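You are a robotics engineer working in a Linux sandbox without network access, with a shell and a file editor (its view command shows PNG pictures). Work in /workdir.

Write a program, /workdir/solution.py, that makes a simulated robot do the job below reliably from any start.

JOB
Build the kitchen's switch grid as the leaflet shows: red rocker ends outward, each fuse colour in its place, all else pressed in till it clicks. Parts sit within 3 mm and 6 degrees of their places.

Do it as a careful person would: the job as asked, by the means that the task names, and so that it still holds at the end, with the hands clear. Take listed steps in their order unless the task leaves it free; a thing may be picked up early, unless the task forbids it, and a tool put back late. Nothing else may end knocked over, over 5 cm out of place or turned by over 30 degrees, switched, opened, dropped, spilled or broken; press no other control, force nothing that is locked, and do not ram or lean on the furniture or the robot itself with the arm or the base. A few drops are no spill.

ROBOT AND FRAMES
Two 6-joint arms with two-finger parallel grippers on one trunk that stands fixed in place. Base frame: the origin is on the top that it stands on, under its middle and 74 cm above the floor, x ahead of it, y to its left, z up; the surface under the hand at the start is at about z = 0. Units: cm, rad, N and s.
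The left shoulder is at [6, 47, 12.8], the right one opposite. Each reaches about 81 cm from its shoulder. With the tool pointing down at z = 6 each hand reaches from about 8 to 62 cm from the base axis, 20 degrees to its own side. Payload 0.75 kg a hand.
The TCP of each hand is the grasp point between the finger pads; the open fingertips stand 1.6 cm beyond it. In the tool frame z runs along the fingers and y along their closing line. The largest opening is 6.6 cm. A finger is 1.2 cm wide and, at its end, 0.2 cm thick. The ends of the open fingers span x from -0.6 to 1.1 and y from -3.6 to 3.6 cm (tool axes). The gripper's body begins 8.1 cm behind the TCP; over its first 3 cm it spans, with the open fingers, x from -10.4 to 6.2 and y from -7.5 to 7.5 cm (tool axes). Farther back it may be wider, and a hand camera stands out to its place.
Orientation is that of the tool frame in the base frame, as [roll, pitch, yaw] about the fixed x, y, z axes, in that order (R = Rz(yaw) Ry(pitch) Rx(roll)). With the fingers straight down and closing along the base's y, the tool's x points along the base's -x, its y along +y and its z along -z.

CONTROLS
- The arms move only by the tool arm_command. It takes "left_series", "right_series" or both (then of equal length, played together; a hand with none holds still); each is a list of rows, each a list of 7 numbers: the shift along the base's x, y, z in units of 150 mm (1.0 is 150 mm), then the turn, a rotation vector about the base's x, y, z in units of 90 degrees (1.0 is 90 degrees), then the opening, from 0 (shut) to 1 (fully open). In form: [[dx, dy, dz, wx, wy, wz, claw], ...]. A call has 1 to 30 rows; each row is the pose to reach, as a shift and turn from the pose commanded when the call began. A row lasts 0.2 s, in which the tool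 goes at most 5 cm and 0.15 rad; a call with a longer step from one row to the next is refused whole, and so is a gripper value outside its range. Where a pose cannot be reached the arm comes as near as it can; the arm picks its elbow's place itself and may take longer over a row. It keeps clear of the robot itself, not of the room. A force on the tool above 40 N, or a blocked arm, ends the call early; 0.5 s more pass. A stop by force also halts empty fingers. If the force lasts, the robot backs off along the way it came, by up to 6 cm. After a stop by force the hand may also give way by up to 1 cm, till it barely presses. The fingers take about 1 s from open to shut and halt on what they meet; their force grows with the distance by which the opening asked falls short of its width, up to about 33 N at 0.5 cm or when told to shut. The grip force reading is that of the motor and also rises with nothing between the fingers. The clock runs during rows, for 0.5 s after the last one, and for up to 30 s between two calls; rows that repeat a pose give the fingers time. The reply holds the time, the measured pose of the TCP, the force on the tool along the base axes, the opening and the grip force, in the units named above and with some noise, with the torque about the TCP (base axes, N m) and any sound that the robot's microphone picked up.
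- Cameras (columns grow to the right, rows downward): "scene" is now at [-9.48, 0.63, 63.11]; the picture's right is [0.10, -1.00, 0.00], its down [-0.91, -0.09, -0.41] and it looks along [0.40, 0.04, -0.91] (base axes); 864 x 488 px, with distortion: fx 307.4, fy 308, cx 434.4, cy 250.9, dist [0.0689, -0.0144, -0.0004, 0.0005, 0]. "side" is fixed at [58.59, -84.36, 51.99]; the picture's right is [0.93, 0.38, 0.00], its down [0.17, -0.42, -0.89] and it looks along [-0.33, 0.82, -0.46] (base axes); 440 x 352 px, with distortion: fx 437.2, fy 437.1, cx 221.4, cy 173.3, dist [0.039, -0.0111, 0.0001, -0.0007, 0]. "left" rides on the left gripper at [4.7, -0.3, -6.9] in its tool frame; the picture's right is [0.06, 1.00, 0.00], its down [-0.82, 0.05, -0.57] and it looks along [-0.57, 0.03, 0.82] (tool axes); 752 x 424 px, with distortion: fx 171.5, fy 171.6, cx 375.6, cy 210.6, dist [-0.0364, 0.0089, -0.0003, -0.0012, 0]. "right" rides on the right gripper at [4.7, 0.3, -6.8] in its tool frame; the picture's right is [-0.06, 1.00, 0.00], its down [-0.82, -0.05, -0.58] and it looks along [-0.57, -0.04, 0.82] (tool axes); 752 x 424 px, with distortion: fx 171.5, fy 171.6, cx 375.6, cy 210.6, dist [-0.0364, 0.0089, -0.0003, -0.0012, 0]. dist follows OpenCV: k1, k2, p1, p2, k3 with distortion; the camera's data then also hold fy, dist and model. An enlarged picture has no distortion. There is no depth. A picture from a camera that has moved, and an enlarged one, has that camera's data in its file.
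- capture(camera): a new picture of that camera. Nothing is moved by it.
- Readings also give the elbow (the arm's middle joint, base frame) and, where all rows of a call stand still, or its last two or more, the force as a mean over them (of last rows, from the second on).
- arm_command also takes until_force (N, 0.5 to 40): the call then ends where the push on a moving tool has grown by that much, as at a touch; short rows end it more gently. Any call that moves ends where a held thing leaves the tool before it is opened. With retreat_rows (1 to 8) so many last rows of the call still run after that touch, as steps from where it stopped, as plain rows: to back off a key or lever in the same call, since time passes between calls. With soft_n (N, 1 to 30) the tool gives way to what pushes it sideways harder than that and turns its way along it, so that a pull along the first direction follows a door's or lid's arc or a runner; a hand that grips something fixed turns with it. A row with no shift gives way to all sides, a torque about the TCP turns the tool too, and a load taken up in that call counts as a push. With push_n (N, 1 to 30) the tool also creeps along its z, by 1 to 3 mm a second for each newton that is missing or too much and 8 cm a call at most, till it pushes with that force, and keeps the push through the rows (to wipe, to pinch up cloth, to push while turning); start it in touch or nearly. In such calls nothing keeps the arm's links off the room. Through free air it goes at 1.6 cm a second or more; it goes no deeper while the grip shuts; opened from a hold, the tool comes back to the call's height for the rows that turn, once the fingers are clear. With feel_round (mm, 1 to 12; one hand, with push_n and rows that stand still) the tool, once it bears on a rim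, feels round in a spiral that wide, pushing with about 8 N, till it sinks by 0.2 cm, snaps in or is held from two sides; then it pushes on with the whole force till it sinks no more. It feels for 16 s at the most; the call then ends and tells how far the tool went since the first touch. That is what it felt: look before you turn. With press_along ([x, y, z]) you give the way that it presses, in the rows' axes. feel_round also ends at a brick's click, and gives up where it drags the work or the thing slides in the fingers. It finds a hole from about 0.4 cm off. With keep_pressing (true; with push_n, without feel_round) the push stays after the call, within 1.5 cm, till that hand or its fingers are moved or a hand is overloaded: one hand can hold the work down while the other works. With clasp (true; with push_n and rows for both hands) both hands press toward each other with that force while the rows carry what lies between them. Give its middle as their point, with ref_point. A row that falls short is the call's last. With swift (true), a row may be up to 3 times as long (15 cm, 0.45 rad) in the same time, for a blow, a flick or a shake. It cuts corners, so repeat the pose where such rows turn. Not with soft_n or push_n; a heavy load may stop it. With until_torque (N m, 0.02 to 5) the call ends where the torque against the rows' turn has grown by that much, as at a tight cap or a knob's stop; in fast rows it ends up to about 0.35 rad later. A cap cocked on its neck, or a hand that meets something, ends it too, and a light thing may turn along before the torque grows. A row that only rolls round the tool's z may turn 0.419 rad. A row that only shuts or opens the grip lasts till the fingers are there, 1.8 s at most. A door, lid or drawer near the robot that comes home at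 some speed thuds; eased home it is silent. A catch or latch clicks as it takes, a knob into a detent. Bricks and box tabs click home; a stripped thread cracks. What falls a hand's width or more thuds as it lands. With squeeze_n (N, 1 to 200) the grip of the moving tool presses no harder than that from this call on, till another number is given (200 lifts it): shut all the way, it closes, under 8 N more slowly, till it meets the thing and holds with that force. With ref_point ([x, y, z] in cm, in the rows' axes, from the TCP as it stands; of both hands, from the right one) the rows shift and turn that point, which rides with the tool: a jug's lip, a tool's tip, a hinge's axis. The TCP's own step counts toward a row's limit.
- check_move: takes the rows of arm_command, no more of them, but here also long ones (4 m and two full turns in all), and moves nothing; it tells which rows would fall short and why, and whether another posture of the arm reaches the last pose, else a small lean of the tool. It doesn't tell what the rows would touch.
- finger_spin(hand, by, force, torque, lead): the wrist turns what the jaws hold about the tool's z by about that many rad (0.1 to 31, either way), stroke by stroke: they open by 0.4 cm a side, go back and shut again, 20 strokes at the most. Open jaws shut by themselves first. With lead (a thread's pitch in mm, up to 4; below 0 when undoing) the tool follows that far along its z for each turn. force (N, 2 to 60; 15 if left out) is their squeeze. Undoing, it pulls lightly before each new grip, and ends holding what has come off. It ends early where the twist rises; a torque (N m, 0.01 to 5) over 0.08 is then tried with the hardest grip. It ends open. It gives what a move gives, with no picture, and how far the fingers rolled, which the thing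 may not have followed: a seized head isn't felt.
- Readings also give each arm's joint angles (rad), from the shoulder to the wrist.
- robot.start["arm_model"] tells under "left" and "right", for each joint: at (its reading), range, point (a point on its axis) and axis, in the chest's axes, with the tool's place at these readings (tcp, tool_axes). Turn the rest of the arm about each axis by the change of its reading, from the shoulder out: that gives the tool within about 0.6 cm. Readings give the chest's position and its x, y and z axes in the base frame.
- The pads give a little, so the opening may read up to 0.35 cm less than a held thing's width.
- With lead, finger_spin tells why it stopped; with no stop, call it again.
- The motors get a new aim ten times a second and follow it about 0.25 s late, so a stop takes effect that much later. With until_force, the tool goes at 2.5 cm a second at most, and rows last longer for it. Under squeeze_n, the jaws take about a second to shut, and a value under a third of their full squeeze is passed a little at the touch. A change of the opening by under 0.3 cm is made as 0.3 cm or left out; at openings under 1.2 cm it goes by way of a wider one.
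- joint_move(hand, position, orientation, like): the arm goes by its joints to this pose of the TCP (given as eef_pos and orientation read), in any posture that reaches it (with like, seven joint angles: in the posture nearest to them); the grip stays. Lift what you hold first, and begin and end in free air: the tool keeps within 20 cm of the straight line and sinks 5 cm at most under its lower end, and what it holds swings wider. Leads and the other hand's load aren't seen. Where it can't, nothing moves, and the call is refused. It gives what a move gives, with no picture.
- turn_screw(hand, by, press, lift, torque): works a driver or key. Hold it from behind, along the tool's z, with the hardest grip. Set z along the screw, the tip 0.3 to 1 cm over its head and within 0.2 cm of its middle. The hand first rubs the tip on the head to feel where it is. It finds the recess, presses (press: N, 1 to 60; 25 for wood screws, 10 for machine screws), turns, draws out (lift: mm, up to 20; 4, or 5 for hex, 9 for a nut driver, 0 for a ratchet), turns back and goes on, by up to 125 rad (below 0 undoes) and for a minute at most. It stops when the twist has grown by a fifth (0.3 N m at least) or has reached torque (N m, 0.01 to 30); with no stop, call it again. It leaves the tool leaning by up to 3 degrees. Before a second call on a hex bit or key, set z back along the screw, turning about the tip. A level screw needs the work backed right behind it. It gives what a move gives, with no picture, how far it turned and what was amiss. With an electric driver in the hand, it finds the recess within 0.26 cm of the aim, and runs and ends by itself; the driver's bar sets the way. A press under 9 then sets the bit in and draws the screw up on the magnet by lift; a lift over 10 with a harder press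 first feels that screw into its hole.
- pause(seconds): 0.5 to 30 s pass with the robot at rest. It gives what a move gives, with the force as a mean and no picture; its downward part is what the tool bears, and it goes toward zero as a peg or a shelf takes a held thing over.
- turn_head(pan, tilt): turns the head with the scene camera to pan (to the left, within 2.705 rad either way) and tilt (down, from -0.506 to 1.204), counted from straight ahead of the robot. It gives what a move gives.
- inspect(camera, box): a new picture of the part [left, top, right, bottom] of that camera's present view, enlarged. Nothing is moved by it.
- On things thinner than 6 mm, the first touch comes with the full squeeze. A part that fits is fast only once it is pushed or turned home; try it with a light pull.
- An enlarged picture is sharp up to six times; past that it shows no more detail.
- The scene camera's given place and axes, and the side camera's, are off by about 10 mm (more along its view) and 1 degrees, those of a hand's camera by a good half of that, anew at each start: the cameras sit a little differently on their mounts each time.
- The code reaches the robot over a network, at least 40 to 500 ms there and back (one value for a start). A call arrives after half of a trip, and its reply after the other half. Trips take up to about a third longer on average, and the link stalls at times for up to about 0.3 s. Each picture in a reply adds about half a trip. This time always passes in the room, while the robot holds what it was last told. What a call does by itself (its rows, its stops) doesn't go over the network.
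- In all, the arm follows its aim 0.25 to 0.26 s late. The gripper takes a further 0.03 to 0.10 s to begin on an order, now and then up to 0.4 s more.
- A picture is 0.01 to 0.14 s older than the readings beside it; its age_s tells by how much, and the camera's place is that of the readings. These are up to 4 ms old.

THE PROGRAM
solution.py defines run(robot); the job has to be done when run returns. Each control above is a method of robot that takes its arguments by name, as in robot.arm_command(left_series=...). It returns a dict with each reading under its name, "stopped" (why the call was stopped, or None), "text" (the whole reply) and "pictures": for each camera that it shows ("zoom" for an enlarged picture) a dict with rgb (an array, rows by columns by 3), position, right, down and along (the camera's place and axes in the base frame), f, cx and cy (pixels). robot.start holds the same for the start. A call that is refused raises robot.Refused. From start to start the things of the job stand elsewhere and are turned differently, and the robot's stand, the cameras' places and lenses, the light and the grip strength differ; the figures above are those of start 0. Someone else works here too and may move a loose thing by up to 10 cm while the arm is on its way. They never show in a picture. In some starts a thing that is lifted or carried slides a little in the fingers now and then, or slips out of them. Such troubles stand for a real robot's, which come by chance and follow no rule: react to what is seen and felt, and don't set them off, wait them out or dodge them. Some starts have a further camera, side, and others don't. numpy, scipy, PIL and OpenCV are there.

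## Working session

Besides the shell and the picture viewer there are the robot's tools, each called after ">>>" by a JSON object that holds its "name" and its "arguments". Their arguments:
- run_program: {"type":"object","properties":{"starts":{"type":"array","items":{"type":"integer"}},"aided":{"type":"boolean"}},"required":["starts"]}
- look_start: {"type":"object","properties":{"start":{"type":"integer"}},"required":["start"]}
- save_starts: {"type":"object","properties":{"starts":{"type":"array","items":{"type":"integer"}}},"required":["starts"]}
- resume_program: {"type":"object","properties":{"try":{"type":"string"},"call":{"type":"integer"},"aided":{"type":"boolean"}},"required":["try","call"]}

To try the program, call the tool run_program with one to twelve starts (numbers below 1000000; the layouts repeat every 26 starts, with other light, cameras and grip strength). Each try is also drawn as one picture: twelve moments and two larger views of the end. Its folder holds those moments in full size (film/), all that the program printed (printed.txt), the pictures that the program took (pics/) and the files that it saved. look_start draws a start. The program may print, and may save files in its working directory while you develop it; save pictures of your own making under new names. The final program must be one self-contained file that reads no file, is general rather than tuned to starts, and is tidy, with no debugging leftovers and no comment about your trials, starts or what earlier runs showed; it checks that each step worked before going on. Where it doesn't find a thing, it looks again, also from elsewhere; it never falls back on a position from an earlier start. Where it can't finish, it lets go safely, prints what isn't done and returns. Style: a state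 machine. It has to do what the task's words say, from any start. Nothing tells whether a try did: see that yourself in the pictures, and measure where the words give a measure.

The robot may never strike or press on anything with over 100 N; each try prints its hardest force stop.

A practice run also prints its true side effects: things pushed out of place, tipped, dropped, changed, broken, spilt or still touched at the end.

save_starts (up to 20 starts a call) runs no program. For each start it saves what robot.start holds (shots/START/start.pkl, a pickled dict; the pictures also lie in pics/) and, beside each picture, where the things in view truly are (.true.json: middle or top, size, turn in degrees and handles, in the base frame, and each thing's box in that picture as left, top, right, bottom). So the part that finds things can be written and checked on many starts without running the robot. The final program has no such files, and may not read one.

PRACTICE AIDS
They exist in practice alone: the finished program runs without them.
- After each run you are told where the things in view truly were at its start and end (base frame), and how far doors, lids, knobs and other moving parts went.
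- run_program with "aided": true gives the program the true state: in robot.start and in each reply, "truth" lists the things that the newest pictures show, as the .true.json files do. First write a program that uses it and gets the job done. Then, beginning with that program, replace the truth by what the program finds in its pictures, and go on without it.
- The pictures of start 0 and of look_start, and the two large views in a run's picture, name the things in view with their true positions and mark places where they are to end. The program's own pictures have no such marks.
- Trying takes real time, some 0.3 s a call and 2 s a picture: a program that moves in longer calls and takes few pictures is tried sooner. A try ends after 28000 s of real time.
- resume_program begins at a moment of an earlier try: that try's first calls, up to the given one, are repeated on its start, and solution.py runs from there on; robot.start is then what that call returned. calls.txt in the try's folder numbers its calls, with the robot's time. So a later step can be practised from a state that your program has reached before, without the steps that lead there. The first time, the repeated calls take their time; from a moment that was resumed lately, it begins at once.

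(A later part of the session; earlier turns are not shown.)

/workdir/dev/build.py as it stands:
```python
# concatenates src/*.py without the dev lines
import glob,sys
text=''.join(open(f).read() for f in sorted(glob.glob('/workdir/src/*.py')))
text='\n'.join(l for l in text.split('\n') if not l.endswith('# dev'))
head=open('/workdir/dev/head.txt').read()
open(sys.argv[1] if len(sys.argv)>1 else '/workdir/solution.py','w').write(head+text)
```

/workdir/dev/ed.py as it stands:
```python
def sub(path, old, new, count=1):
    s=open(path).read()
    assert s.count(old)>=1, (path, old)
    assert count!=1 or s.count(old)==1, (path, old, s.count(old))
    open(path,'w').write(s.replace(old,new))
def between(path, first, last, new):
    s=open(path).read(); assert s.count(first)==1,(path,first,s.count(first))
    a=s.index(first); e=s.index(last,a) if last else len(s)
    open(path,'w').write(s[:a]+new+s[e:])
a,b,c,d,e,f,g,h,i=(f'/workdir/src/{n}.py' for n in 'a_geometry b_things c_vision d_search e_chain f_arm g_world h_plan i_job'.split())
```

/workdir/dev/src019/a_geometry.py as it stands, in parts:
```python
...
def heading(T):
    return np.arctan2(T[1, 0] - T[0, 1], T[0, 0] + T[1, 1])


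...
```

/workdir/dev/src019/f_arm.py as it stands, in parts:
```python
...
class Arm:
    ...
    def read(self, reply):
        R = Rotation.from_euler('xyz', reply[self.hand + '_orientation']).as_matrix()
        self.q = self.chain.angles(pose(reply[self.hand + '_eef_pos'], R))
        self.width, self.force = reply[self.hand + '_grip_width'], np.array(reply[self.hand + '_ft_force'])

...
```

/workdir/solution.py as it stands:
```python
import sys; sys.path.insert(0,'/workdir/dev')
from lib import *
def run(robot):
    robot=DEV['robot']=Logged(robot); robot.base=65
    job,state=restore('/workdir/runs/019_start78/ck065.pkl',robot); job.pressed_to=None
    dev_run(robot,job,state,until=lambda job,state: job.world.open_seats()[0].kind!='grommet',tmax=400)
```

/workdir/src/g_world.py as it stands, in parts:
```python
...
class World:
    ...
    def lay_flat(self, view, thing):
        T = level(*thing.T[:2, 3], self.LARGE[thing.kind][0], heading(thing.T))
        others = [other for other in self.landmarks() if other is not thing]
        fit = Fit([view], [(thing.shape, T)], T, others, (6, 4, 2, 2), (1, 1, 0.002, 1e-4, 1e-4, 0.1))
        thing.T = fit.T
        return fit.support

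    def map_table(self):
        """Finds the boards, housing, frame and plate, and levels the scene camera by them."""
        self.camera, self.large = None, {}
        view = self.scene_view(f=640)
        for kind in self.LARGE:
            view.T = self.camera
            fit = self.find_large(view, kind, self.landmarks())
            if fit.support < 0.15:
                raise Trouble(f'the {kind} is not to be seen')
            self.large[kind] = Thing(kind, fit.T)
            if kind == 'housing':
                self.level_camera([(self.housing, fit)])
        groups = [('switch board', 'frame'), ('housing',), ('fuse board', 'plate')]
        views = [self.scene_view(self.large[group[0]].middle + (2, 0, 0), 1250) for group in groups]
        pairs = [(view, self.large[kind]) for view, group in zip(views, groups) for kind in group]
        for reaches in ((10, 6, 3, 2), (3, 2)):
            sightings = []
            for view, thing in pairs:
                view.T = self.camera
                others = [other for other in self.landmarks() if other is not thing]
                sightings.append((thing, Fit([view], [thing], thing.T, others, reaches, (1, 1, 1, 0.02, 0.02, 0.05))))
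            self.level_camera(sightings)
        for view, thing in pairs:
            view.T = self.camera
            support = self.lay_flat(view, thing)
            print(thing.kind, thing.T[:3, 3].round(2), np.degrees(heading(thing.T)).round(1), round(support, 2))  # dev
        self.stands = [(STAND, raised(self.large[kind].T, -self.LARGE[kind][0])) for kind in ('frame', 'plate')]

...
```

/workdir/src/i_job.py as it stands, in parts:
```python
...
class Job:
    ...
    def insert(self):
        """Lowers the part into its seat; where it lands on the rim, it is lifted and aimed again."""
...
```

```bash
cd /workdir; grep -v "orient\|^ *$" runs/020_start78/printed.txt | cut -c1-150 | sed -n 14,70p
```

```text
    push 25 [-1.1 -0.8  1.7 -0.1 -0.1 -0.1] [ 1.7 -7.2 38.2] 2.56
[75 107s cpu2] check_seat
    housing [ 0.1  0.2  0.  -0.   0.1  0.1]
    seat sup 0.40 q0.85 [-0.7  0.3  1.6 -0.  -0.1  0. ]
[76 107s cpu2] press
    push 7 [-0.5 -1.5 11.6 -0.9 -0.4 -0.1] [ 0.3 -2.7 22.3] 0.0
[82 116s cpu2] check_seat
    housing [ 0.2  0.4 -0.  -0.  -0.1  0. ]
    seat sup 0.21 q0.42 [ 0.5 -0.3  1.2 -0.1  0.1 -0. ]
[83 116s cpu2] choose
[83 116s cpu2] look_closer
    variants [('grommet', 3.81)]
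    examine 2 grommet q0.75 sup0.31 spill0.00 tilt 51 False rise 0.44 [  -4.4    2.3    4.7  -43.9   51.7 -134.1]
    each [(0.8, 0.37), (0.7, 0.27)]
[88 126s cpu7] approach
  PLAN right grommet [27.3 -4.6  2.7] tilt 51 w2.6 slant 23 -> -35 spot [ 11.  -16.    0.6] cost 3.7
    glance grommet q1.04 sup0.48 [ 0.6  0.3 -0.4 -0.   0.   0. ]
[91 135s cpu7] grasp
    landed [ 0.9 -0.8 -0.9 -0.1  0.   0.1] [3.4 0.1 8. ]
    width 2.54 of 2.60 [ 0.6  0.6  1.3 -0.4 -0.3  0. ]
[94 139s cpu7] set_down
    hold sup 0.39 (0.39) n 72 [ 0.3  0.1  0.2  0.  -0.1  0. ]
    down [-1.  -1.5  2.2 -0.1 -0.4 -0.1] [ -4.5 -10.9  21.2]
[99 149s cpu8] choose
[99 149s cpu8] approach
  PLAN right grommet [ 10.9 -16.1   0.8] tilt 0 w2.6 slant 0 -> 0 seat [27.6 -4.7  2. ] cost 0.0
    variants [('grommet', 7.73)]
    examine 1 grommet q1.31 sup0.60 spill0.06 tilt 0 False rise -0.00 [-1.3 -5.   0.1  0.  -0.   0. ]
  PLAN right grommet [ 10.8 -16.6   0.8] tilt 0 w2.6 slant 0 -> 0 seat [27.6 -4.7  2. ] cost 0.0
[101 152s cpu9] grasp
    landed [ 1.5 -0.2 -0.4  0.1  0.  -0.1] [1.  0.9 2.2]
    width 2.45 of 2.60 [ 2.  -0.5  1.1  0.1  0.3 -0.1]
[104 156s cpu9] line_up
    housing [-0.4 -0.1  0.1 -0.1  0.  -0. ]
    hold sup 0.64 (0.64) n 86 [ 1.2 -0.  -0.1  0.  -0.3  0. ]
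    over [-0.1 -5.4 -4.6 -0.3  0.4 -0.2]
    housing [-0.2  0.2 -0.1 -0.  -0.1  0. ]
    hold sup 0.49 (0.49) n 86 [ 0.   0.  -0.1  0.  -0.1 -0. ]
    over [-0.6  0.9 -0.4  0.1  0.1  0. ]
[108 159s cpu10] insert
    peck 0.5 [-0.6 -0.5 -5. ] [ 0.9  0.7 10. ]
[109 161s cpu10] push_home
    push 7 [-0.4 -0.3  1.   0.1 -0.1  0.1] [-1.3 -2.6 14.5] 2.45
   TEXT heard: snap
    push 14 [-0.5 -0.7  0.  -0.3  0.1  0.1] [-2.5 -7.  21.4] 2.45
```

```bash
cd /workdir; cat src/a_geometry.py src/c_vision.py src/e_chain.py
```

```text
import collections
import contextlib
import functools
import itertools

import cv2
import numpy as np
from scipy.spatial.transform import Rotation

# ---------------------------------------------------------------- poses (4 x 4, cm)

EX, EY, EZ = np.eye(3)


def unit(v):
    return v / np.maximum(np.linalg.norm(v, axis=-1, keepdims=True), 1e-12)


def rot(vector):
    return cv2.Rodrigues(np.asarray(vector, float))[0]


def rotvec(R):
    return Rotation.from_matrix(R).as_rotvec()


def pose(position=(0, 0, 0), R=None):
    T = np.eye(4)
    T[:3, 3] = position
    if R is not None:
        T[:3, :3] = R
    return T


def turn(axis, angle):
    return pose(R=rot(axis * angle))


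def inv(T):
    return pose(-T[:3, :3].T @ T[:3, 3], T[:3, :3].T)


def apply(T, points):
    return np.asarray(points) @ T[:3, :3].T + T[:3, 3]


def shifted(T, shift):
    return pose(T[:3, 3] + shift, T[:3, :3])


def nudged(T, step):
    """T shifted by step[:3] and turned about its own origin by step[3:]."""
    return pose(T[:3, 3] + step[:3], rot(step[3:]) @ T[:3, :3])


def offset(A, B):
    """The step that nudges B to A."""
    return np.r_[A[:3, 3] - B[:3, 3], rotvec(A[:3, :3] @ B[:3, :3].T)]


def gap(A, B):
    """Distance and angle between two poses."""
    step = offset(A, B)
    return np.linalg.norm(step[:3]), np.linalg.norm(step[3:])


def heading(T):
    return np.arctan2(T[1, 0] - T[0, 1], T[0, 0] + T[1, 1])


def lean(T):
    return np.arccos(np.clip(T[2, 2], -1, 1))


def level(x, y, z, yaw=0.0):
    return pose((x, y, z), rot(EZ * yaw))


def raised(T, height):
    """One pose or many, shifted up."""
    return T + np.outer((0, 0, height, 0), (0, 0, 0, 1))


def backed(T, distance):
    """One pose or many, shifted back along the own z."""
    return T @ pose((0, 0, -distance))


# ---------------------------------------------------------------- shapes

class Solid:
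    """A convex body between two counter-clockwise rings of corners."""

    def __init__(self, low, high, colour):
        n = len(low)
        self.colour = colour
        self.corners = np.vstack([low, high]).astype(float)
        self.faces = [[i, (i + 1) % n, n + (i + 1) % n, n + i] for i in range(n)]
        self.faces += [list(range(n))[::-1], list(range(n, 2 * n))]
        rings = [self.corners[face] for face in self.faces]
        self.normals = unit(np.array([np.cross(r, np.roll(r, -1, 0)).sum(0) for r in rings]))
        self.offsets = (self.corners @ self.normals.T).max(0)
        self.edges = []
        for i in range(n):
            j = (i + 1) % n
            self.edges += [(i, j, i, n), (n + i, n + j, i, n + 1), (j, n + j, i, j)]

    def moved(self, T):
        low, high = np.split(apply(T, self.corners), 2)
        return Solid(low, high, self.colour)


def prism(outline, z0, z1, colour, top=None):
    low, high = np.array(outline, float), np.array(outline if top is None else top, float)
    return Solid(np.c_[low, np.full(len(low), z0)], np.c_[high, np.full(len(high), z1)], colour)


def rectangle(x0, x1, y0, y1):
    return [(x0, y0), (x1, y0), (x1, y1), (x0, y1)]


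def centred(width, length, x=0.0, y=0.0):
    return rectangle(x - width / 2, x + width / 2, y - length / 2, y + length / 2)


def circle(diameter, x=0.0, y=0.0, n=24):
    angles = np.arange(n) * 2 * np.pi / n
    return np.c_[x + diameter / 2 * np.cos(angles), y + diameter / 2 * np.sin(angles)]


def pierced(width, y0, y1, holes, z0, z1, colour):
    """Bars that make up a slab with rows of equal windows: holes is [(xs, y, width, length)]."""
    outlines, start = [], y0
    for xs, y, wide, long in holes:
        outlines.append(rectangle(-width / 2, width / 2, start, y - long / 2))
        sides = [-width / 2] + [x + s * wide / 2 for x in xs for s in (-1, 1)] + [width / 2]
        outlines += [rectangle(a, b, y - long / 2, y + long / 2) for a, b in zip(sides[::2], sides[1::2])]
        start = y + long / 2
    outlines.append(rectangle(-width / 2, width / 2, start, y1))
    return [prism(outline, z0, z1, colour) for outline in outlines]


class Shape:
    """A union of convex solids, with sample points along its edges."""

    def __init__(self, solids, spacing=0.25):
        self.solids, self.spacing = solids, spacing
        self.corners = np.vstack([s.corners for s in solids])
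        self.normals = np.vstack([s.normals for s in solids]).astype(np.float32)
        self.offsets = np.concatenate([s.offsets for s in solids]).astype(np.float32)
        self.first_face = np.cumsum([0] + [len(s.faces) for s in solids])[:-1]
        self.colours = np.array([s.colour for s in solids])
        self.solid_of = np.repeat(np.arange(len(solids)), [len(s.faces) for s in solids])
        self.low, self.high = self.corners.min(0), self.corners.max(0)
        self.middle = (self.low + self.high) / 2
        self.radius = np.linalg.norm(self.corners - self.middle, axis=1).max()

    def depths(self, points):
        """For each solid and point: about the distance between them, negative inside."""
        return np.maximum.reduceat(self.normals @ points.T.astype(np.float32) - self.offsets[:, None], self.first_face)

    def cast(self, eye, rays):
        """Where rays from the eye meet the shape: the length (inf for a miss) and the face."""
        room = (self.offsets - self.normals @ eye.astype(np.float32))[:, None]
        rate = self.normals @ rays.T.astype(np.float32) + np.float32(1e-12)
        cross = room / rate
        enter = np.where(rate < 0, cross, -np.inf)
        first = np.maximum.reduceat(enter, self.first_face)
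        last = np.minimum.reduceat(np.where(rate < 0, np.inf, cross), self.first_face)
        first[(first > last) | (first < 0)] = np.inf
        return first.min(0), np.where(self.solid_of[:, None] == first.argmin(0), enter, -np.inf).argmax(0)

    def edges(self):
        """Points, directions and both face normals; seams within one colour are left out."""
        rows = []
        for solid in self.solids:
            for a, b, f, g in solid.edges:
                line = solid.corners[b] - solid.corners[a]
                count = int(np.linalg.norm(line) / self.spacing + 0.7)
                points = solid.corners[a] + np.outer((np.arange(count) + 0.5) / max(count, 1), line)
                rest = np.r_[unit(line), solid.normals[f], solid.normals[g], solid.colour]
                rows.append(np.c_[points, np.tile(rest, (count, 1))])
        table = np.vstack(rows)
        points, along, n1, n2 = (table[:, k:k + 3] for k in (0, 3, 6, 9))
        same = self.colours[:, None] == table[:, 12]
        keep = ~(self.depths(points + 0.01 * unit(n1 + n2)) < 0).any(0)
        for a, b in ((n1, n2), (n2, n1)):
            beyond = 0.02 * unit(a - b * (a * b).sum(1, keepdims=True)) - 0.004 * b
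            keep &= ~((self.depths(points + beyond) < 0) & same).any(0)
        return [column[keep] for column in (points, along, n1, n2)]


# ---------------------------------------------------------------- pictures

# For each colour, as logarithms: red and blue against green, their spreads, darkest, lightest and usual brightness
# against the mat.
PALETTE = np.array([
    (-0.16, -0.18, 0.045, 0.05, -1.2, 0.3, 0.0),    # MAT
    (0.13, -0.25, 0.055, 0.075, -1.0, 0.45, 0.0),   # WOOD
    (0.0, -0.01, 0.035, 0.05, -0.15, 1.0, 0.45),    # WHITE
    (-0.02, 0.04, 0.045, 0.06, -0.85, 0.2, -0.1),   # GREY
    (0.0, 0.0, 0.035, 0.05, -0.5, 0.6, 0.25),       # SILVER
    (-0.01, 0.03, 0.05, 0.08, -2.0, -0.45, -0.7),   # SLATE
    (0.02, -0.03, 0.06, 0.085, -3.0, -0.65, -1.0),  # BLACK
    (1.15, -0.1, 0.3, 0.15, -2.0, -0.3, -0.8),      # RED
    (0.305, -0.31, 0.055, 0.115, -1.5, -0.2, -0.5), # BROWN
    (0.25, -0.85, 0.13, 0.3, -0.9, 0.4, 0.0),       # GOLD
    (0.05, -0.08, 0.15, 0.2, -3.0, -0.2, -1.0),     # HOLE
    (0.03, -0.03, 0.12, 0.12, -1.0, 0.7, 0.0),      # METAL
    (0.0, -0.02, 0.07, 0.1, -3.0, -0.3, -0.9),      # FINGER
    (0.0, -0.01, 0.06, 0.085, -1.6, 1.0, -0.55),    # SHADED white
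    (0.0, 0.0, 9.0, 9.0, -9.0, 9.0, 0.0),           # UNKNOWN
], np.float32)
NEUTRAL_OVER_MAT = np.array([0.165, 0.0, 0.19])


def colour_cast(rgb):
    """The factors that make white neutral, found from the green mat; None where too little of it shows."""
    logs = np.log(cv2.GaussianBlur(rgb, (0, 0), 1.5)[::2, ::2].reshape(-1, 3) + 4.0)
    tones = logs - logs[:, 1:2]
    mat = (tones[:, 0] + tones[:, 2] < -0.25) & (tones[:, 0] < 0.04) & (logs[:, 1] > 3.9) & (logs[:, 1] < 5.2)
    return np.exp(-np.median(tones[mat], 0) - NEUTRAL_OVER_MAT) if mat.mean() > 0.02 else None


def likeness(tones, colour):
    """How well tones (brightness, red, blue in the last axis) go with a colour or an array of colours: 0 to 1."""
    red, blue, red_spread, blue_spread, darkest, lightest, _ = np.moveaxis(PALETTE[colour], -1, 0)
    light = tones[..., 0]
    outside = np.maximum(np.maximum(darkest - light, light - lightest), 0) / np.float32(0.15)
    miss = ((tones[..., 1] - red) / red_spread) ** 2 + ((tones[..., 2] - blue) / blue_spread) ** 2 + outside ** 2
    return 1 / (1 + (miss / 4) ** 2)


class View:
    """An undistorted picture, its colours set against the mat's, and the pose of its camera.

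    white is the colour in which white things are expected, and riders are what moves with the camera, in its frame."""

    def __init__(self, picture, T, cast):
        self.T, self.f, self.centre = T, picture['f'], np.array([picture['cx'], picture['cy']])
        self.rgb, self.white, self.riders = picture['rgb'], WHITE, []
        self.size = np.array(self.rgb.shape[1::-1])
        smooth = cv2.GaussianBlur(self.rgb.astype(np.float32), (0, 0), 0.8)
        balanced = smooth * cast.astype(np.float32)
        burnt = np.clip((smooth.max(2, keepdims=True) - 235) / 15, 0, 1) * (smooth.min(2, keepdims=True) > 205)
        balanced += burnt * (balanced[..., 1:2] - balanced)
        sample = self.tones(balanced[::6, ::6] / 130).reshape(-1, 3) * (0, 1, 1)
        ground = np.maximum(likeness(sample, MAT), likeness(sample, WOOD)) > 0.7
        green = balanced[::6, ::6, 1].ravel()
        brightness = np.percentile(green[ground], 65) if ground.mean() > 0.05 else 130.0
        self.image = balanced / np.float32(np.clip(brightness, 70, 200))

    @staticmethod
    def tones(colours):
        logs = np.log(colours + np.float32(0.05))
        green = logs[..., 1]
        return np.stack([green - np.float32(0.05), logs[..., 0] - green, logs[..., 2] - green], -1)

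    def pixels(self, points):
        seen = apply(inv(self.T), points)
        return self.f * seen[..., :2] / np.maximum(seen[..., 2:], 0.5) + self.centre

    def rays(self, pixels):
        flat = (np.asarray(pixels) - self.centre) / self.f
        return unit(np.concatenate([flat, np.ones_like(flat[..., :1])], -1) @ self.T[:3, :3].T)

    def shows(self, pixels, margin=3):
        return ((pixels > margin) & (pixels < self.size - 1 - margin)).all(-1)

    def trace(self, placed, rays):
        return trace([*placed, *((shape, self.T @ T) for shape, T in self.riders)], self.T[:3, 3], rays)

    def expected(self, placed):
        """For each pixel the colour that some shapes give it, the mat's where they leave it free or are of wood."""
        pixels = np.dstack(np.meshgrid(*(np.arange(1, n, 3) for n in self.size)))
        _, colour, normal, _ = self.trace(placed, self.rays(pixels.reshape(-1, 2)))
        colour[(colour == WHITE) & (normal[:, 2] < 0.5)] = SHADED
        colour[np.isin(colour, (WOOD, UNKNOWN))] = MAT
        return cv2.resize(colour.reshape(pixels.shape[:2]).astype(np.uint8), self.size.tolist(), interpolation=cv2.INTER_NEAREST)

    def colours(self, pixels):
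        """The colours at a two-dimensional array of pixels."""
        return cv2.remap(self.image, pixels.astype(np.float32), None, cv2.INTER_LINEAR, borderMode=cv2.BORDER_REPLICATE)


def trace(placed, eye, rays):
    """What rays meet among (shape, pose) pairs: length, colour, face normal and the pair's index (-1 for none)."""
    length, colour = np.full(len(rays), np.inf), np.full(len(rays), UNKNOWN)
    normal, index = np.tile(EZ, (len(rays), 1)), np.full(len(rays), -1)
    for k, (shape, T) in enumerate(placed):
        towards = apply(T, shape.middle) - eye
        near = np.flatnonzero(towards @ towards - np.maximum(rays @ towards, 0) ** 2 < shape.radius ** 2)
        if len(near):
            reach, face = shape.cast(apply(inv(T), eye), rays[near] @ T[:3, :3])
            first = reach < length[near]
            near, face = near[first], face[first]
            length[near], colour[near] = reach[first], shape.colours[shape.solid_of[face]]
            normal[near], index[near] = shape.normals[face] @ T[:3, :3].T, k
    return length, colour, normal, index


class Outline:
    """The edges of some shapes that a view should show, with the colours to be expected on both sides."""

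    def __init__(self, view, placed, others=(), most=900):
        self.view, eye = view, view.T[:3, 3]
        rows = []
        for shape, T in placed:
            points, along, n1, n2 = shape.edges
            sight = apply(inv(T), eye) - points
            front1, front2 = (sight * n1).sum(1) > 0, (sight * n2).sum(1) > 0
            keep = (front1 != front2) | (front1 & ((n1 * n2).sum(1) < 0.85))
            rows.append(np.c_[apply(T, points[keep]), along[keep] @ T[:3, :3].T])
        rows = np.vstack(rows)
        rows = rows[view.shows(view.pixels(rows[:, :3]), 5) & ((rows[:, :3] - eye) @ view.T[:3, 2] > 1)]
        if len(rows) > most:
            rows = rows[np.linspace(0, len(rows) - 1, most).astype(int)]
        points, along = rows[:, :3], rows[:, 3:]
        pixels, across = self.project(points, along)
        rays = view.rays(np.vstack([pixels - 1.8 * across, pixels, pixels + 1.8 * across]))
        length, colour, normal, _ = (np.array(np.split(a, 3)) for a in view.trace([*placed, *others], rays))
        colour[colour == WHITE] = view.white
        distance = np.linalg.norm(points - eye, axis=1)
        light = PALETTE[colour, 6] + 0.35 * (normal[..., 2] - 1)
        light += np.where((colour == UNKNOWN) & np.isin(colour[::-1], (GREY, BROWN, RED)), np.nan, 0)
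        bent = (normal[0] * normal[2]).sum(1) < 0.85
        distinct = (colour[0] != colour[2]) | bent | (np.abs(np.minimum(length[0], 1e4) - np.minimum(length[2], 1e4)) > 0.5)
        keep = (length[1] > distance - 0.12) & (length.min(0) > distance - 1.0) & distinct & (colour[::2] != FINGER).any(0)
        self.points, self.along, self.sides = points[keep], along[keep], colour[::2, keep]
        self.step = np.nan_to_num(light[2] - light[0])[keep]

    def project(self, points, along):
        pixels = self.view.pixels(points)
        tangent = unit(self.view.pixels(points + 0.01 * along) - pixels)
        return pixels, tangent[:, ::-1] * (-1, 1)

    def search(self, motion, reach):
        """For each edge point after the motion: the best pixel within reach across the edge, and its worth."""
        view = self.view
        pixels, across = self.project(apply(motion, self.points), self.along @ motion[:3, :3].T)
        steps = np.arange(-reach - 2, reach + 3)
        line = pixels[:, None] + steps[:, None] * across[:, None]
        aside = across[:, None, ::-1] * (-1.2, 1.2)
        colours = (view.colours(line) + view.colours(line + aside) + view.colours(line - aside)) / 3
        tones = view.tones(colours)
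        before, after = tones[:, :-4], tones[:, 4:]
        left, right = self.sides[0][:, None], self.sides[1][:, None]
        fitting = (0.12 + 0.88 * likeness(before, left)) * (0.12 + 0.88 * likeness(after, right))
        fitting *= 1 - 0.6 * np.where(left == UNKNOWN, likeness(before, right), (right == UNKNOWN) * likeness(after, left))
        fitting *= np.where((after[..., 0] - before[..., 0]) * self.step[:, None] * (np.abs(self.step[:, None]) > 0.2) < 0, 0.25, 1)
        slope = np.linalg.norm(colours[:, 2:] - colours[:, :-2], axis=2)
        peak = (slope[:, 1:-1] >= slope[:, :-2]) & (slope[:, 1:-1] > slope[:, 2:])
        contrast = slope[:, 1:-1] / (colours[:, 2:-2, 1] + 0.3)
        worth = peak * fitting * contrast ** 2 / (contrast ** 2 + 0.06 ** 2)
        best = (worth * np.exp(-(steps[2:-2] / (1.3 * reach)) ** 2)).argmax(1)
        rows = np.arange(len(best))
        a, b, c = (slope[rows, best + k] for k in range(3))
        shift = steps[2:-2][best] + np.clip(0.5 * (a - c) / np.minimum(a - 2 * b + c, -1e-6), -1, 1)
        return pixels + shift[:, None] * across, across, worth[rows, best]

    def planes(self, motion, reach):
        """For each edge point: the plane through the eye in which its edge was found, the eye, the way it looks, and the worth."""
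        view, (found, across, worth) = self.view, self.search(motion, reach)
        right, down, ahead, eye = view.T[:3].T
        normals = view.f * across @ np.array([right, down]) - ((found - view.centre) * across).sum(1)[:, None] * ahead
        return normals, np.tile(eye, (len(worth), 1)), np.tile(ahead, (len(worth), 1)), worth


class Fit:
    """Shapes moved as one body till their edges lie on those of some views.

    T is the body's pose, information its weight as a nudge, and support the share of edges that were found.
    spread is what is known beforehand: six standard deviations or a 6 x 6 information matrix."""

    def __init__(self, views, placed, T, others=(), reaches=(10, 6, 3, 2), spread=(2, 2, 2, 0.3, 0.3, 0.3), most=900):
        prior = np.diag(1 / np.square(spread)) if np.ndim(spread) == 1 else spread
        self.T, self.information, self.support, self.count = T, np.zeros((6, 6)), 0.0, 0
        for stage, reach in enumerate(reaches):
            if stage % 2 == 0:
                drawn = self.T
                outlines = [Outline(view, [(shape, drawn @ inv(T) @ own) for shape, own in placed], others, most) for view in views]
                outlines = [outline for outline in outlines if len(outline.points) >= 8]
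                if not outlines:
                    return
                edge = np.vstack([outline.points for outline in outlines])
            normals, eyes, aheads, worth = map(np.concatenate, zip(*(outline.planes(self.T @ inv(drawn), reach) for outline in outlines)))
            for tolerance in np.maximum(reach / np.array([1.2, 2.0, 3.0]), 0.7):
                points = apply(self.T @ inv(drawn), edge)
                gradient = normals / np.maximum(((points - eyes) * aheads).sum(1), 0.5)[:, None]
                miss = -(gradient * (points - eyes)).sum(1)
                J = np.c_[gradient, np.cross(points - self.T[:3, 3], gradient)]
                weight = worth / (1 + (miss / tolerance) ** 2) ** 2 / max(1.0, tolerance) ** 2 / 4
                self.information = J.T @ (J * weight[:, None])
                pull = J.T @ (weight * miss) + prior @ offset(T, self.T)
                self.T = nudged(self.T, np.linalg.solve(self.information + prior, pull))
        self.count = len(worth)
        self.support = float((worth * np.exp(-0.5 * miss ** 2)).mean())


# ---------------------------------------------------------------- kinematics

def spin(axis, angles):
    """Rotations about the x, y or z axis (0, 1, 2) for an array of angles."""
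    R = np.zeros(np.shape(angles) + (3, 3))
    a, b = (axis + 1) % 3, (axis + 2) % 3
    R[..., axis, axis] = 1
    R[..., a, a] = R[..., b, b] = np.cos(angles)
    R[..., b, a] = np.sin(angles)
    R[..., a, b] = -R[..., b, a]
    return R


def poses(positions, R):
    T = np.zeros(np.broadcast_shapes(np.shape(positions)[:-1], R.shape[:-2]) + (4, 4))
    T[..., :3, :3], T[..., :3, 3], T[..., 3, 3] = R, positions, 1
    return T


class Chain:
    """One arm's six joints: waist, shoulder, elbow, forearm roll, wrist and tool roll."""

    AXES = (2, 1, 1, 0, 1, 0)
    TOOL = np.array([-EZ, EY, EX]).T

    def __init__(self, model, chest):
        real = [k for k, axis in enumerate(model['axis']) if np.any(axis)]
        at, limits, points, axes = (np.array(model[key])[real] for key in ('at', 'range', 'point', 'axis'))
        self.shoulder = points[1] + chest
        self.upper, self.fore, self.hand = np.linalg.norm(np.diff([*points[[1, 2, 4]], model['tcp']], axis=0), axis=1)
        q = self.angles(pose(model['tcp'] + chest, np.array(model['tool_axes']).T))
        signs = np.sign((self.joints(q)[0] * axes).sum(1))
        self.limits = np.sort(q[:, None] + signs[:, None] * (limits - at[:, None]), axis=1)

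    def joints(self, q):
        """Each joint's axis and a point on it, and the tool's pose."""
        R, point, axes, points = np.eye(3), self.shoulder, [], []
        for angle, axis, length in zip(q, self.AXES, (0, self.upper, self.fore, 0, self.hand, 0)):
            R = R @ spin(axis, angle)
            axes.append(R[:, axis])
            points.append(point)
            point = point + length * R[:, 0]
        return np.array(axes), np.array(points), pose(point, R @ self.TOOL)

    def tool(self, q):
        return self.joints(q)[2]

    def jacobian(self, q, point):
        """How each joint nudges a frame that rides with the tool at this point."""
        axes, points, _ = self.joints(q)
        return np.vstack([np.cross(axes, point - points).T, axes.T])

    def levers(self, q):
        """How far each joint lifts the hand's weight, in units of 30 cm per rad."""
        return self.jacobian(q, apply(self.tool(q), (-2, 0, -12)))[2] / 30

    def angles(self, T):
        """The joint angles for tool poses; the elbow is straight where they are out of reach."""
        x, y, z = np.moveaxis(T[..., :3, 3] - self.hand * T[..., :3, 2] - self.shoulder, -1, 0)
        waist, far = np.arctan2(y, x), np.sqrt(x * x + y * y + z * z)
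        elbow = np.arccos(np.clip((far ** 2 - self.upper ** 2 - self.fore ** 2) / (2 * self.upper * self.fore), -1, 1))
        shoulder = -np.arctan2(z, np.hypot(x, y)) - np.arctan2(self.fore * np.sin(elbow), self.upper + self.fore * np.cos(elbow))
        M = spin(1, -shoulder - elbow) @ spin(2, -waist) @ T[..., :3, :3] @ self.TOOL.T
        return np.stack([waist, shoulder, elbow, np.arctan2(M[..., 1, 0], -M[..., 2, 0]),
                         np.arccos(np.clip(M[..., 0, 0], -1, 1)), np.arctan2(M[..., 0, 1], M[..., 0, 2])], -1)
```

```bash
cd /workdir && python dev/build.py /tmp/sol.py && wc /tmp/sol.py && awk 'length>140{n++} length>150{m++} length>130{k++} END{print k,n,m}' /tmp/sol.py; python -m pyflakes /tmp/sol.py 2>&1 | head; python - <<'E'
import re,ast
s=open('/tmp/sol.py').read(); t=ast.parse(s)
names=[n.name for n in ast.walk(t) if isinstance(n,(ast.FunctionDef,ast.ClassDef))]
for n in t.body:
    if isinstance(n,ast.Assign):
        names+=[x.id for x in ast.walk(n.targets[0]) if isinstance(x,ast.Name)]
print([n for n in names if len(re.findall(r'\b'+n+r'\b',s))<2])
attrs={x.attr for x in ast.walk(t) if isinstance(x,ast.Attribute) and isinstance(x.ctx,ast.Store)}
loads={x.attr for x in ast.walk(t) if isinstance(x,ast.Attribute) and isinstance(x.ctx,ast.Load)}
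print(attrs-loads)
for f in ast.walk(t):
    if isinstance(f,ast.FunctionDef):
        st={x.id for x in ast.walk(f) if isinstance(x,ast.Name) and isinstance(x.ctx,ast.Store)}|{a.arg for a in f.args.args}
        ld={x.id for x in ast.walk(f) if isinstance(x,ast.Name) and isinstance(x.ctx,ast.Load)}
        u=st-ld-{'_','self'}
        if u: print(f.name,u)
E
```

```text
  2381  15735 126543 /tmp/sol.py
34 3 2
python3.13: No module named pyflakes
['run', '__iter__']
set()
map_table {'support'}
```

```bash
cd /workdir && python - <<'E'
import sys; sys.path.insert(0,'dev')
from ed import *
sub(g,'''        fit = Fit([view], [(thing.shape, T)], T, others, (6, 4, 2, 2), (1, 1, 0.002, 1e-4, 1e-4, 0.1))
        thing.T = fit.T
        return fit.support
''','''        thing.T = Fit([view], [(thing.shape, T)], T, others, (6, 4, 2, 2), (1, 1, 0.002, 1e-4, 1e-4, 0.1)).T
''')
sub(g,'''            support = self.lay_flat(view, thing)
            print(thing.kind, thing.T[:3, 3].round(2), np.degrees(heading(thing.T)).round(1), round(support, 2))  # dev
''','''            self.lay_flat(view, thing)
            print(thing.kind, thing.T[:3, 3].round(2), np.degrees(heading(thing.T)).round(1))  # dev
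''')
E
python dev/build.py /tmp/sol.py; awk 'length>130{print FILENAME":"FNR": "$0}' src/*.py | grep -v '# dev$'
```

```text
src/c_vision.py:160:         fitting *= np.where((after[..., 0] - before[..., 0]) * self.step[:, None] * (np.abs(self.step[:, None]) > 0.2) < 0, 0.25, 1)
src/c_vision.py:172:         """For each edge point: the plane through the eye in which its edge was found, the eye, the way it looks, and the worth."""
src/c_vision.py:191:                 outlines = [Outline(view, [(shape, drawn @ inv(T) @ own) for shape, own in placed], others, most) for view in views]
src/c_vision.py:196:             normals, eyes, aheads, worth = map(np.concatenate, zip(*(outline.planes(self.T @ inv(drawn), reach) for outline in outlines)))
src/d_search.py:162:         self.score = self.cover.gain + self.cover.area * (0.8 * self.fit.support + 0.1 * (spread is ON_TABLE) * (1 + (kind in FUSES)))
src/d_search.py:164:         self.plausible = self.quality > 0.55 and self.fit.support > 0.2 and self.cover.spill < 0.1 + 0.7 * self.fit.support * self.quality
src/d_search.py:207:                         for axis, angle in ((EZ, -1), (EZ, -0.5), (EZ, 0.5), (EZ, 1), (EX, -0.3), (EX, 0.3), (EY, -0.3), (EY, 0.3))]
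src/d_search.py:249:         layers = np.dstack([1.4 * likeness(tones, colour) for colour in FAMILIES[family]] + [-0.4 - 0.8 * ground]) * free[..., None]
src/f_arm.py:144:         wrist, mast = (point - self.chain.shoulder[:2] for point in (backed(tips, self.chain.hand + 1.6)[..., :2, 3], MAST.middle[:2]))
src/f_arm.py:147:         return inside.all(-1) & (q[..., 2] > 0.25 + 2 * margin) & (q[..., 4] > 0.35 + margin) & (np.abs(q[..., 5]) < 2.9 - margin) & clear
src/f_arm.py:249:             T = max((Fit([view], [(shape, T)], T, (), (20, 12, 6, 3), spread, 200) for T in starts), key=lambda fit: fit.support).T
src/g_world.py:162:         for guess in find_level_thing(view, [(shape, np.eye(4))], height, np.radians(np.arange(*turns, 4)), np.array(middle), 17)[:2]:
src/g_world.py:177:             weight = np.linalg.inv(np.linalg.inv(fit.information + np.eye(6) * 1e-3)[2:5, 2:5] + np.diag([0.04, 0.003, 0.003]) ** 2)
src/g_world.py:263:         table |= cv2.dilate(cv2.remap(view.expected(self.landmarks()), pixels.astype(np.float32), None, cv2.INTER_NEAREST), None) != MAT
src/g_world.py:266:         barred = cv2.morphologyEx((~table).astype(np.uint8), cv2.MORPH_OPEN, cv2.getStructuringElement(cv2.MORPH_ELLIPSE, (17, 17)))
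src/g_world.py:284:         grommets = [resting_grommet([view], s.middle, others, relief) for s in distinct([s for s in sightings if s.kind == 'grommet'])]
src/g_world.py:292:         """Keeps the loose parts that are sure, and adds the best sightings, old or new, till each kin has as many as are wanted."""
src/g_world.py:304:         sightings = [s for middle in self.TILES for s in self.parts_in(self.scene_view((*middle, 1), 1350), SHAPES, middle, (13, 18))]
src/g_world.py:339:         blur, wide = (view.f * (np.trace(C[3:, 3:]) ** 0.5 + np.trace(C[:3, :3]) ** 0.5 / told[2, 3]) for C in (doubt, doubt + play))
src/g_world.py:367:         found = [best_sighting(views, kinds, [shifted(s.T, depth * unit(s.middle - s.eye)) for depth in (-1.2, -0.6, 0, 0.6, 1.2)],
src/g_world.py:399:     sighting = Sighting([view], part.kind, part.T, others, 0.3, axes @ np.diag(np.power((0.15, 0.1, 0.02, 0.01, 0.01, 0.01), -2.0)) @ axes.T)
src/h_plan.py:27:     """Grips about one closing line: the y axis turned by a rotation vector. Without depths the tips stay over the middle, and the grips can seat the part."""
src/h_plan.py:43:         return (fan((0, 0, 0.56), along, bezel, min(1.3, 4.4 - bezel), 35) + fan((0, 0, 0.12), along, 4.6, 1.3, 140, 0, (0.75, 0.4))
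src/h_plan.py:48:                 + fan((0, 0, 0.5), along, 2.0, 1.2, 140, 0, (0.45, 0.3, 0.15)) + fan((0, 0, 0.5), across, 1.4, 1.2, 140, 0.3, (0.55, 0.3))
src/h_plan.py:52:         return ([grip for line in lines for grip in fan((0, 0, 0.3), line, 2.6, 1.2, 14) + fan((0, 0, 0.45), line, 2.6, 1.2, 182, 0, (0.5, 0.25, 0.05))]
src/h_plan.py:57:         return [grip for place, line, width in places for grip in fan((*place, -0.72), line, width, 1.3, 28, 0.15 * np.hypot(*place))]
src/h_plan.py:88:     (2.5, (9.2, 12.5), 7.7), (-2.5, (9.2, 12.5), 7.7), (4.9, (8.5,), 1), (6.0, (9.8,), 1), (-4.2, (9.8,), 2.4), (-7.3, (11.5,), 2.4),
src/h_plan.py:136:         self.seatings = sorted((way for arm in arms for way in self.ways_in(arm, grips_for(part.kind))), key=lambda plan: plan.cost)
src/h_plan.py:228:         costs = self.strain(R, grips) + np.min([self.strain(S, grips) for S in self.righted(R)[:2]], 0) + [grip.cost for grip in grips]
src/h_plan.py:229:         return [(costs[k] + way.cost, arm, grips[k]) for way in self.seatings[:1] for k in np.argsort(costs)[:2] for arm in self.arms]
src/i_job.py:7: SLIDES = [*(pose(way * axis) for axis in (EX, EZ) for way in (-0.35, 0.35)), *(turn(EY, angle) for angle in (-0.35, -0.15, 0.15, 0.35))]
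src/i_job.py:275:         self.plan = next(filter(None, (Planner(self.world, self.arms, part, daring).best(hovering) for daring in (0.0, 0.5, 1.0))), None)
src/i_job.py:455:         yaws = heading(plan.goal) + np.pi * (np.round((heading(arm.tip @ pose(R=DOWN)) - heading(plan.goal)) / np.pi) + np.arange(2))
src/i_job.py:487:         """Looks for parts that are missing: on the housing, where one was lost, and then with the hands' cameras all over the table."""
```

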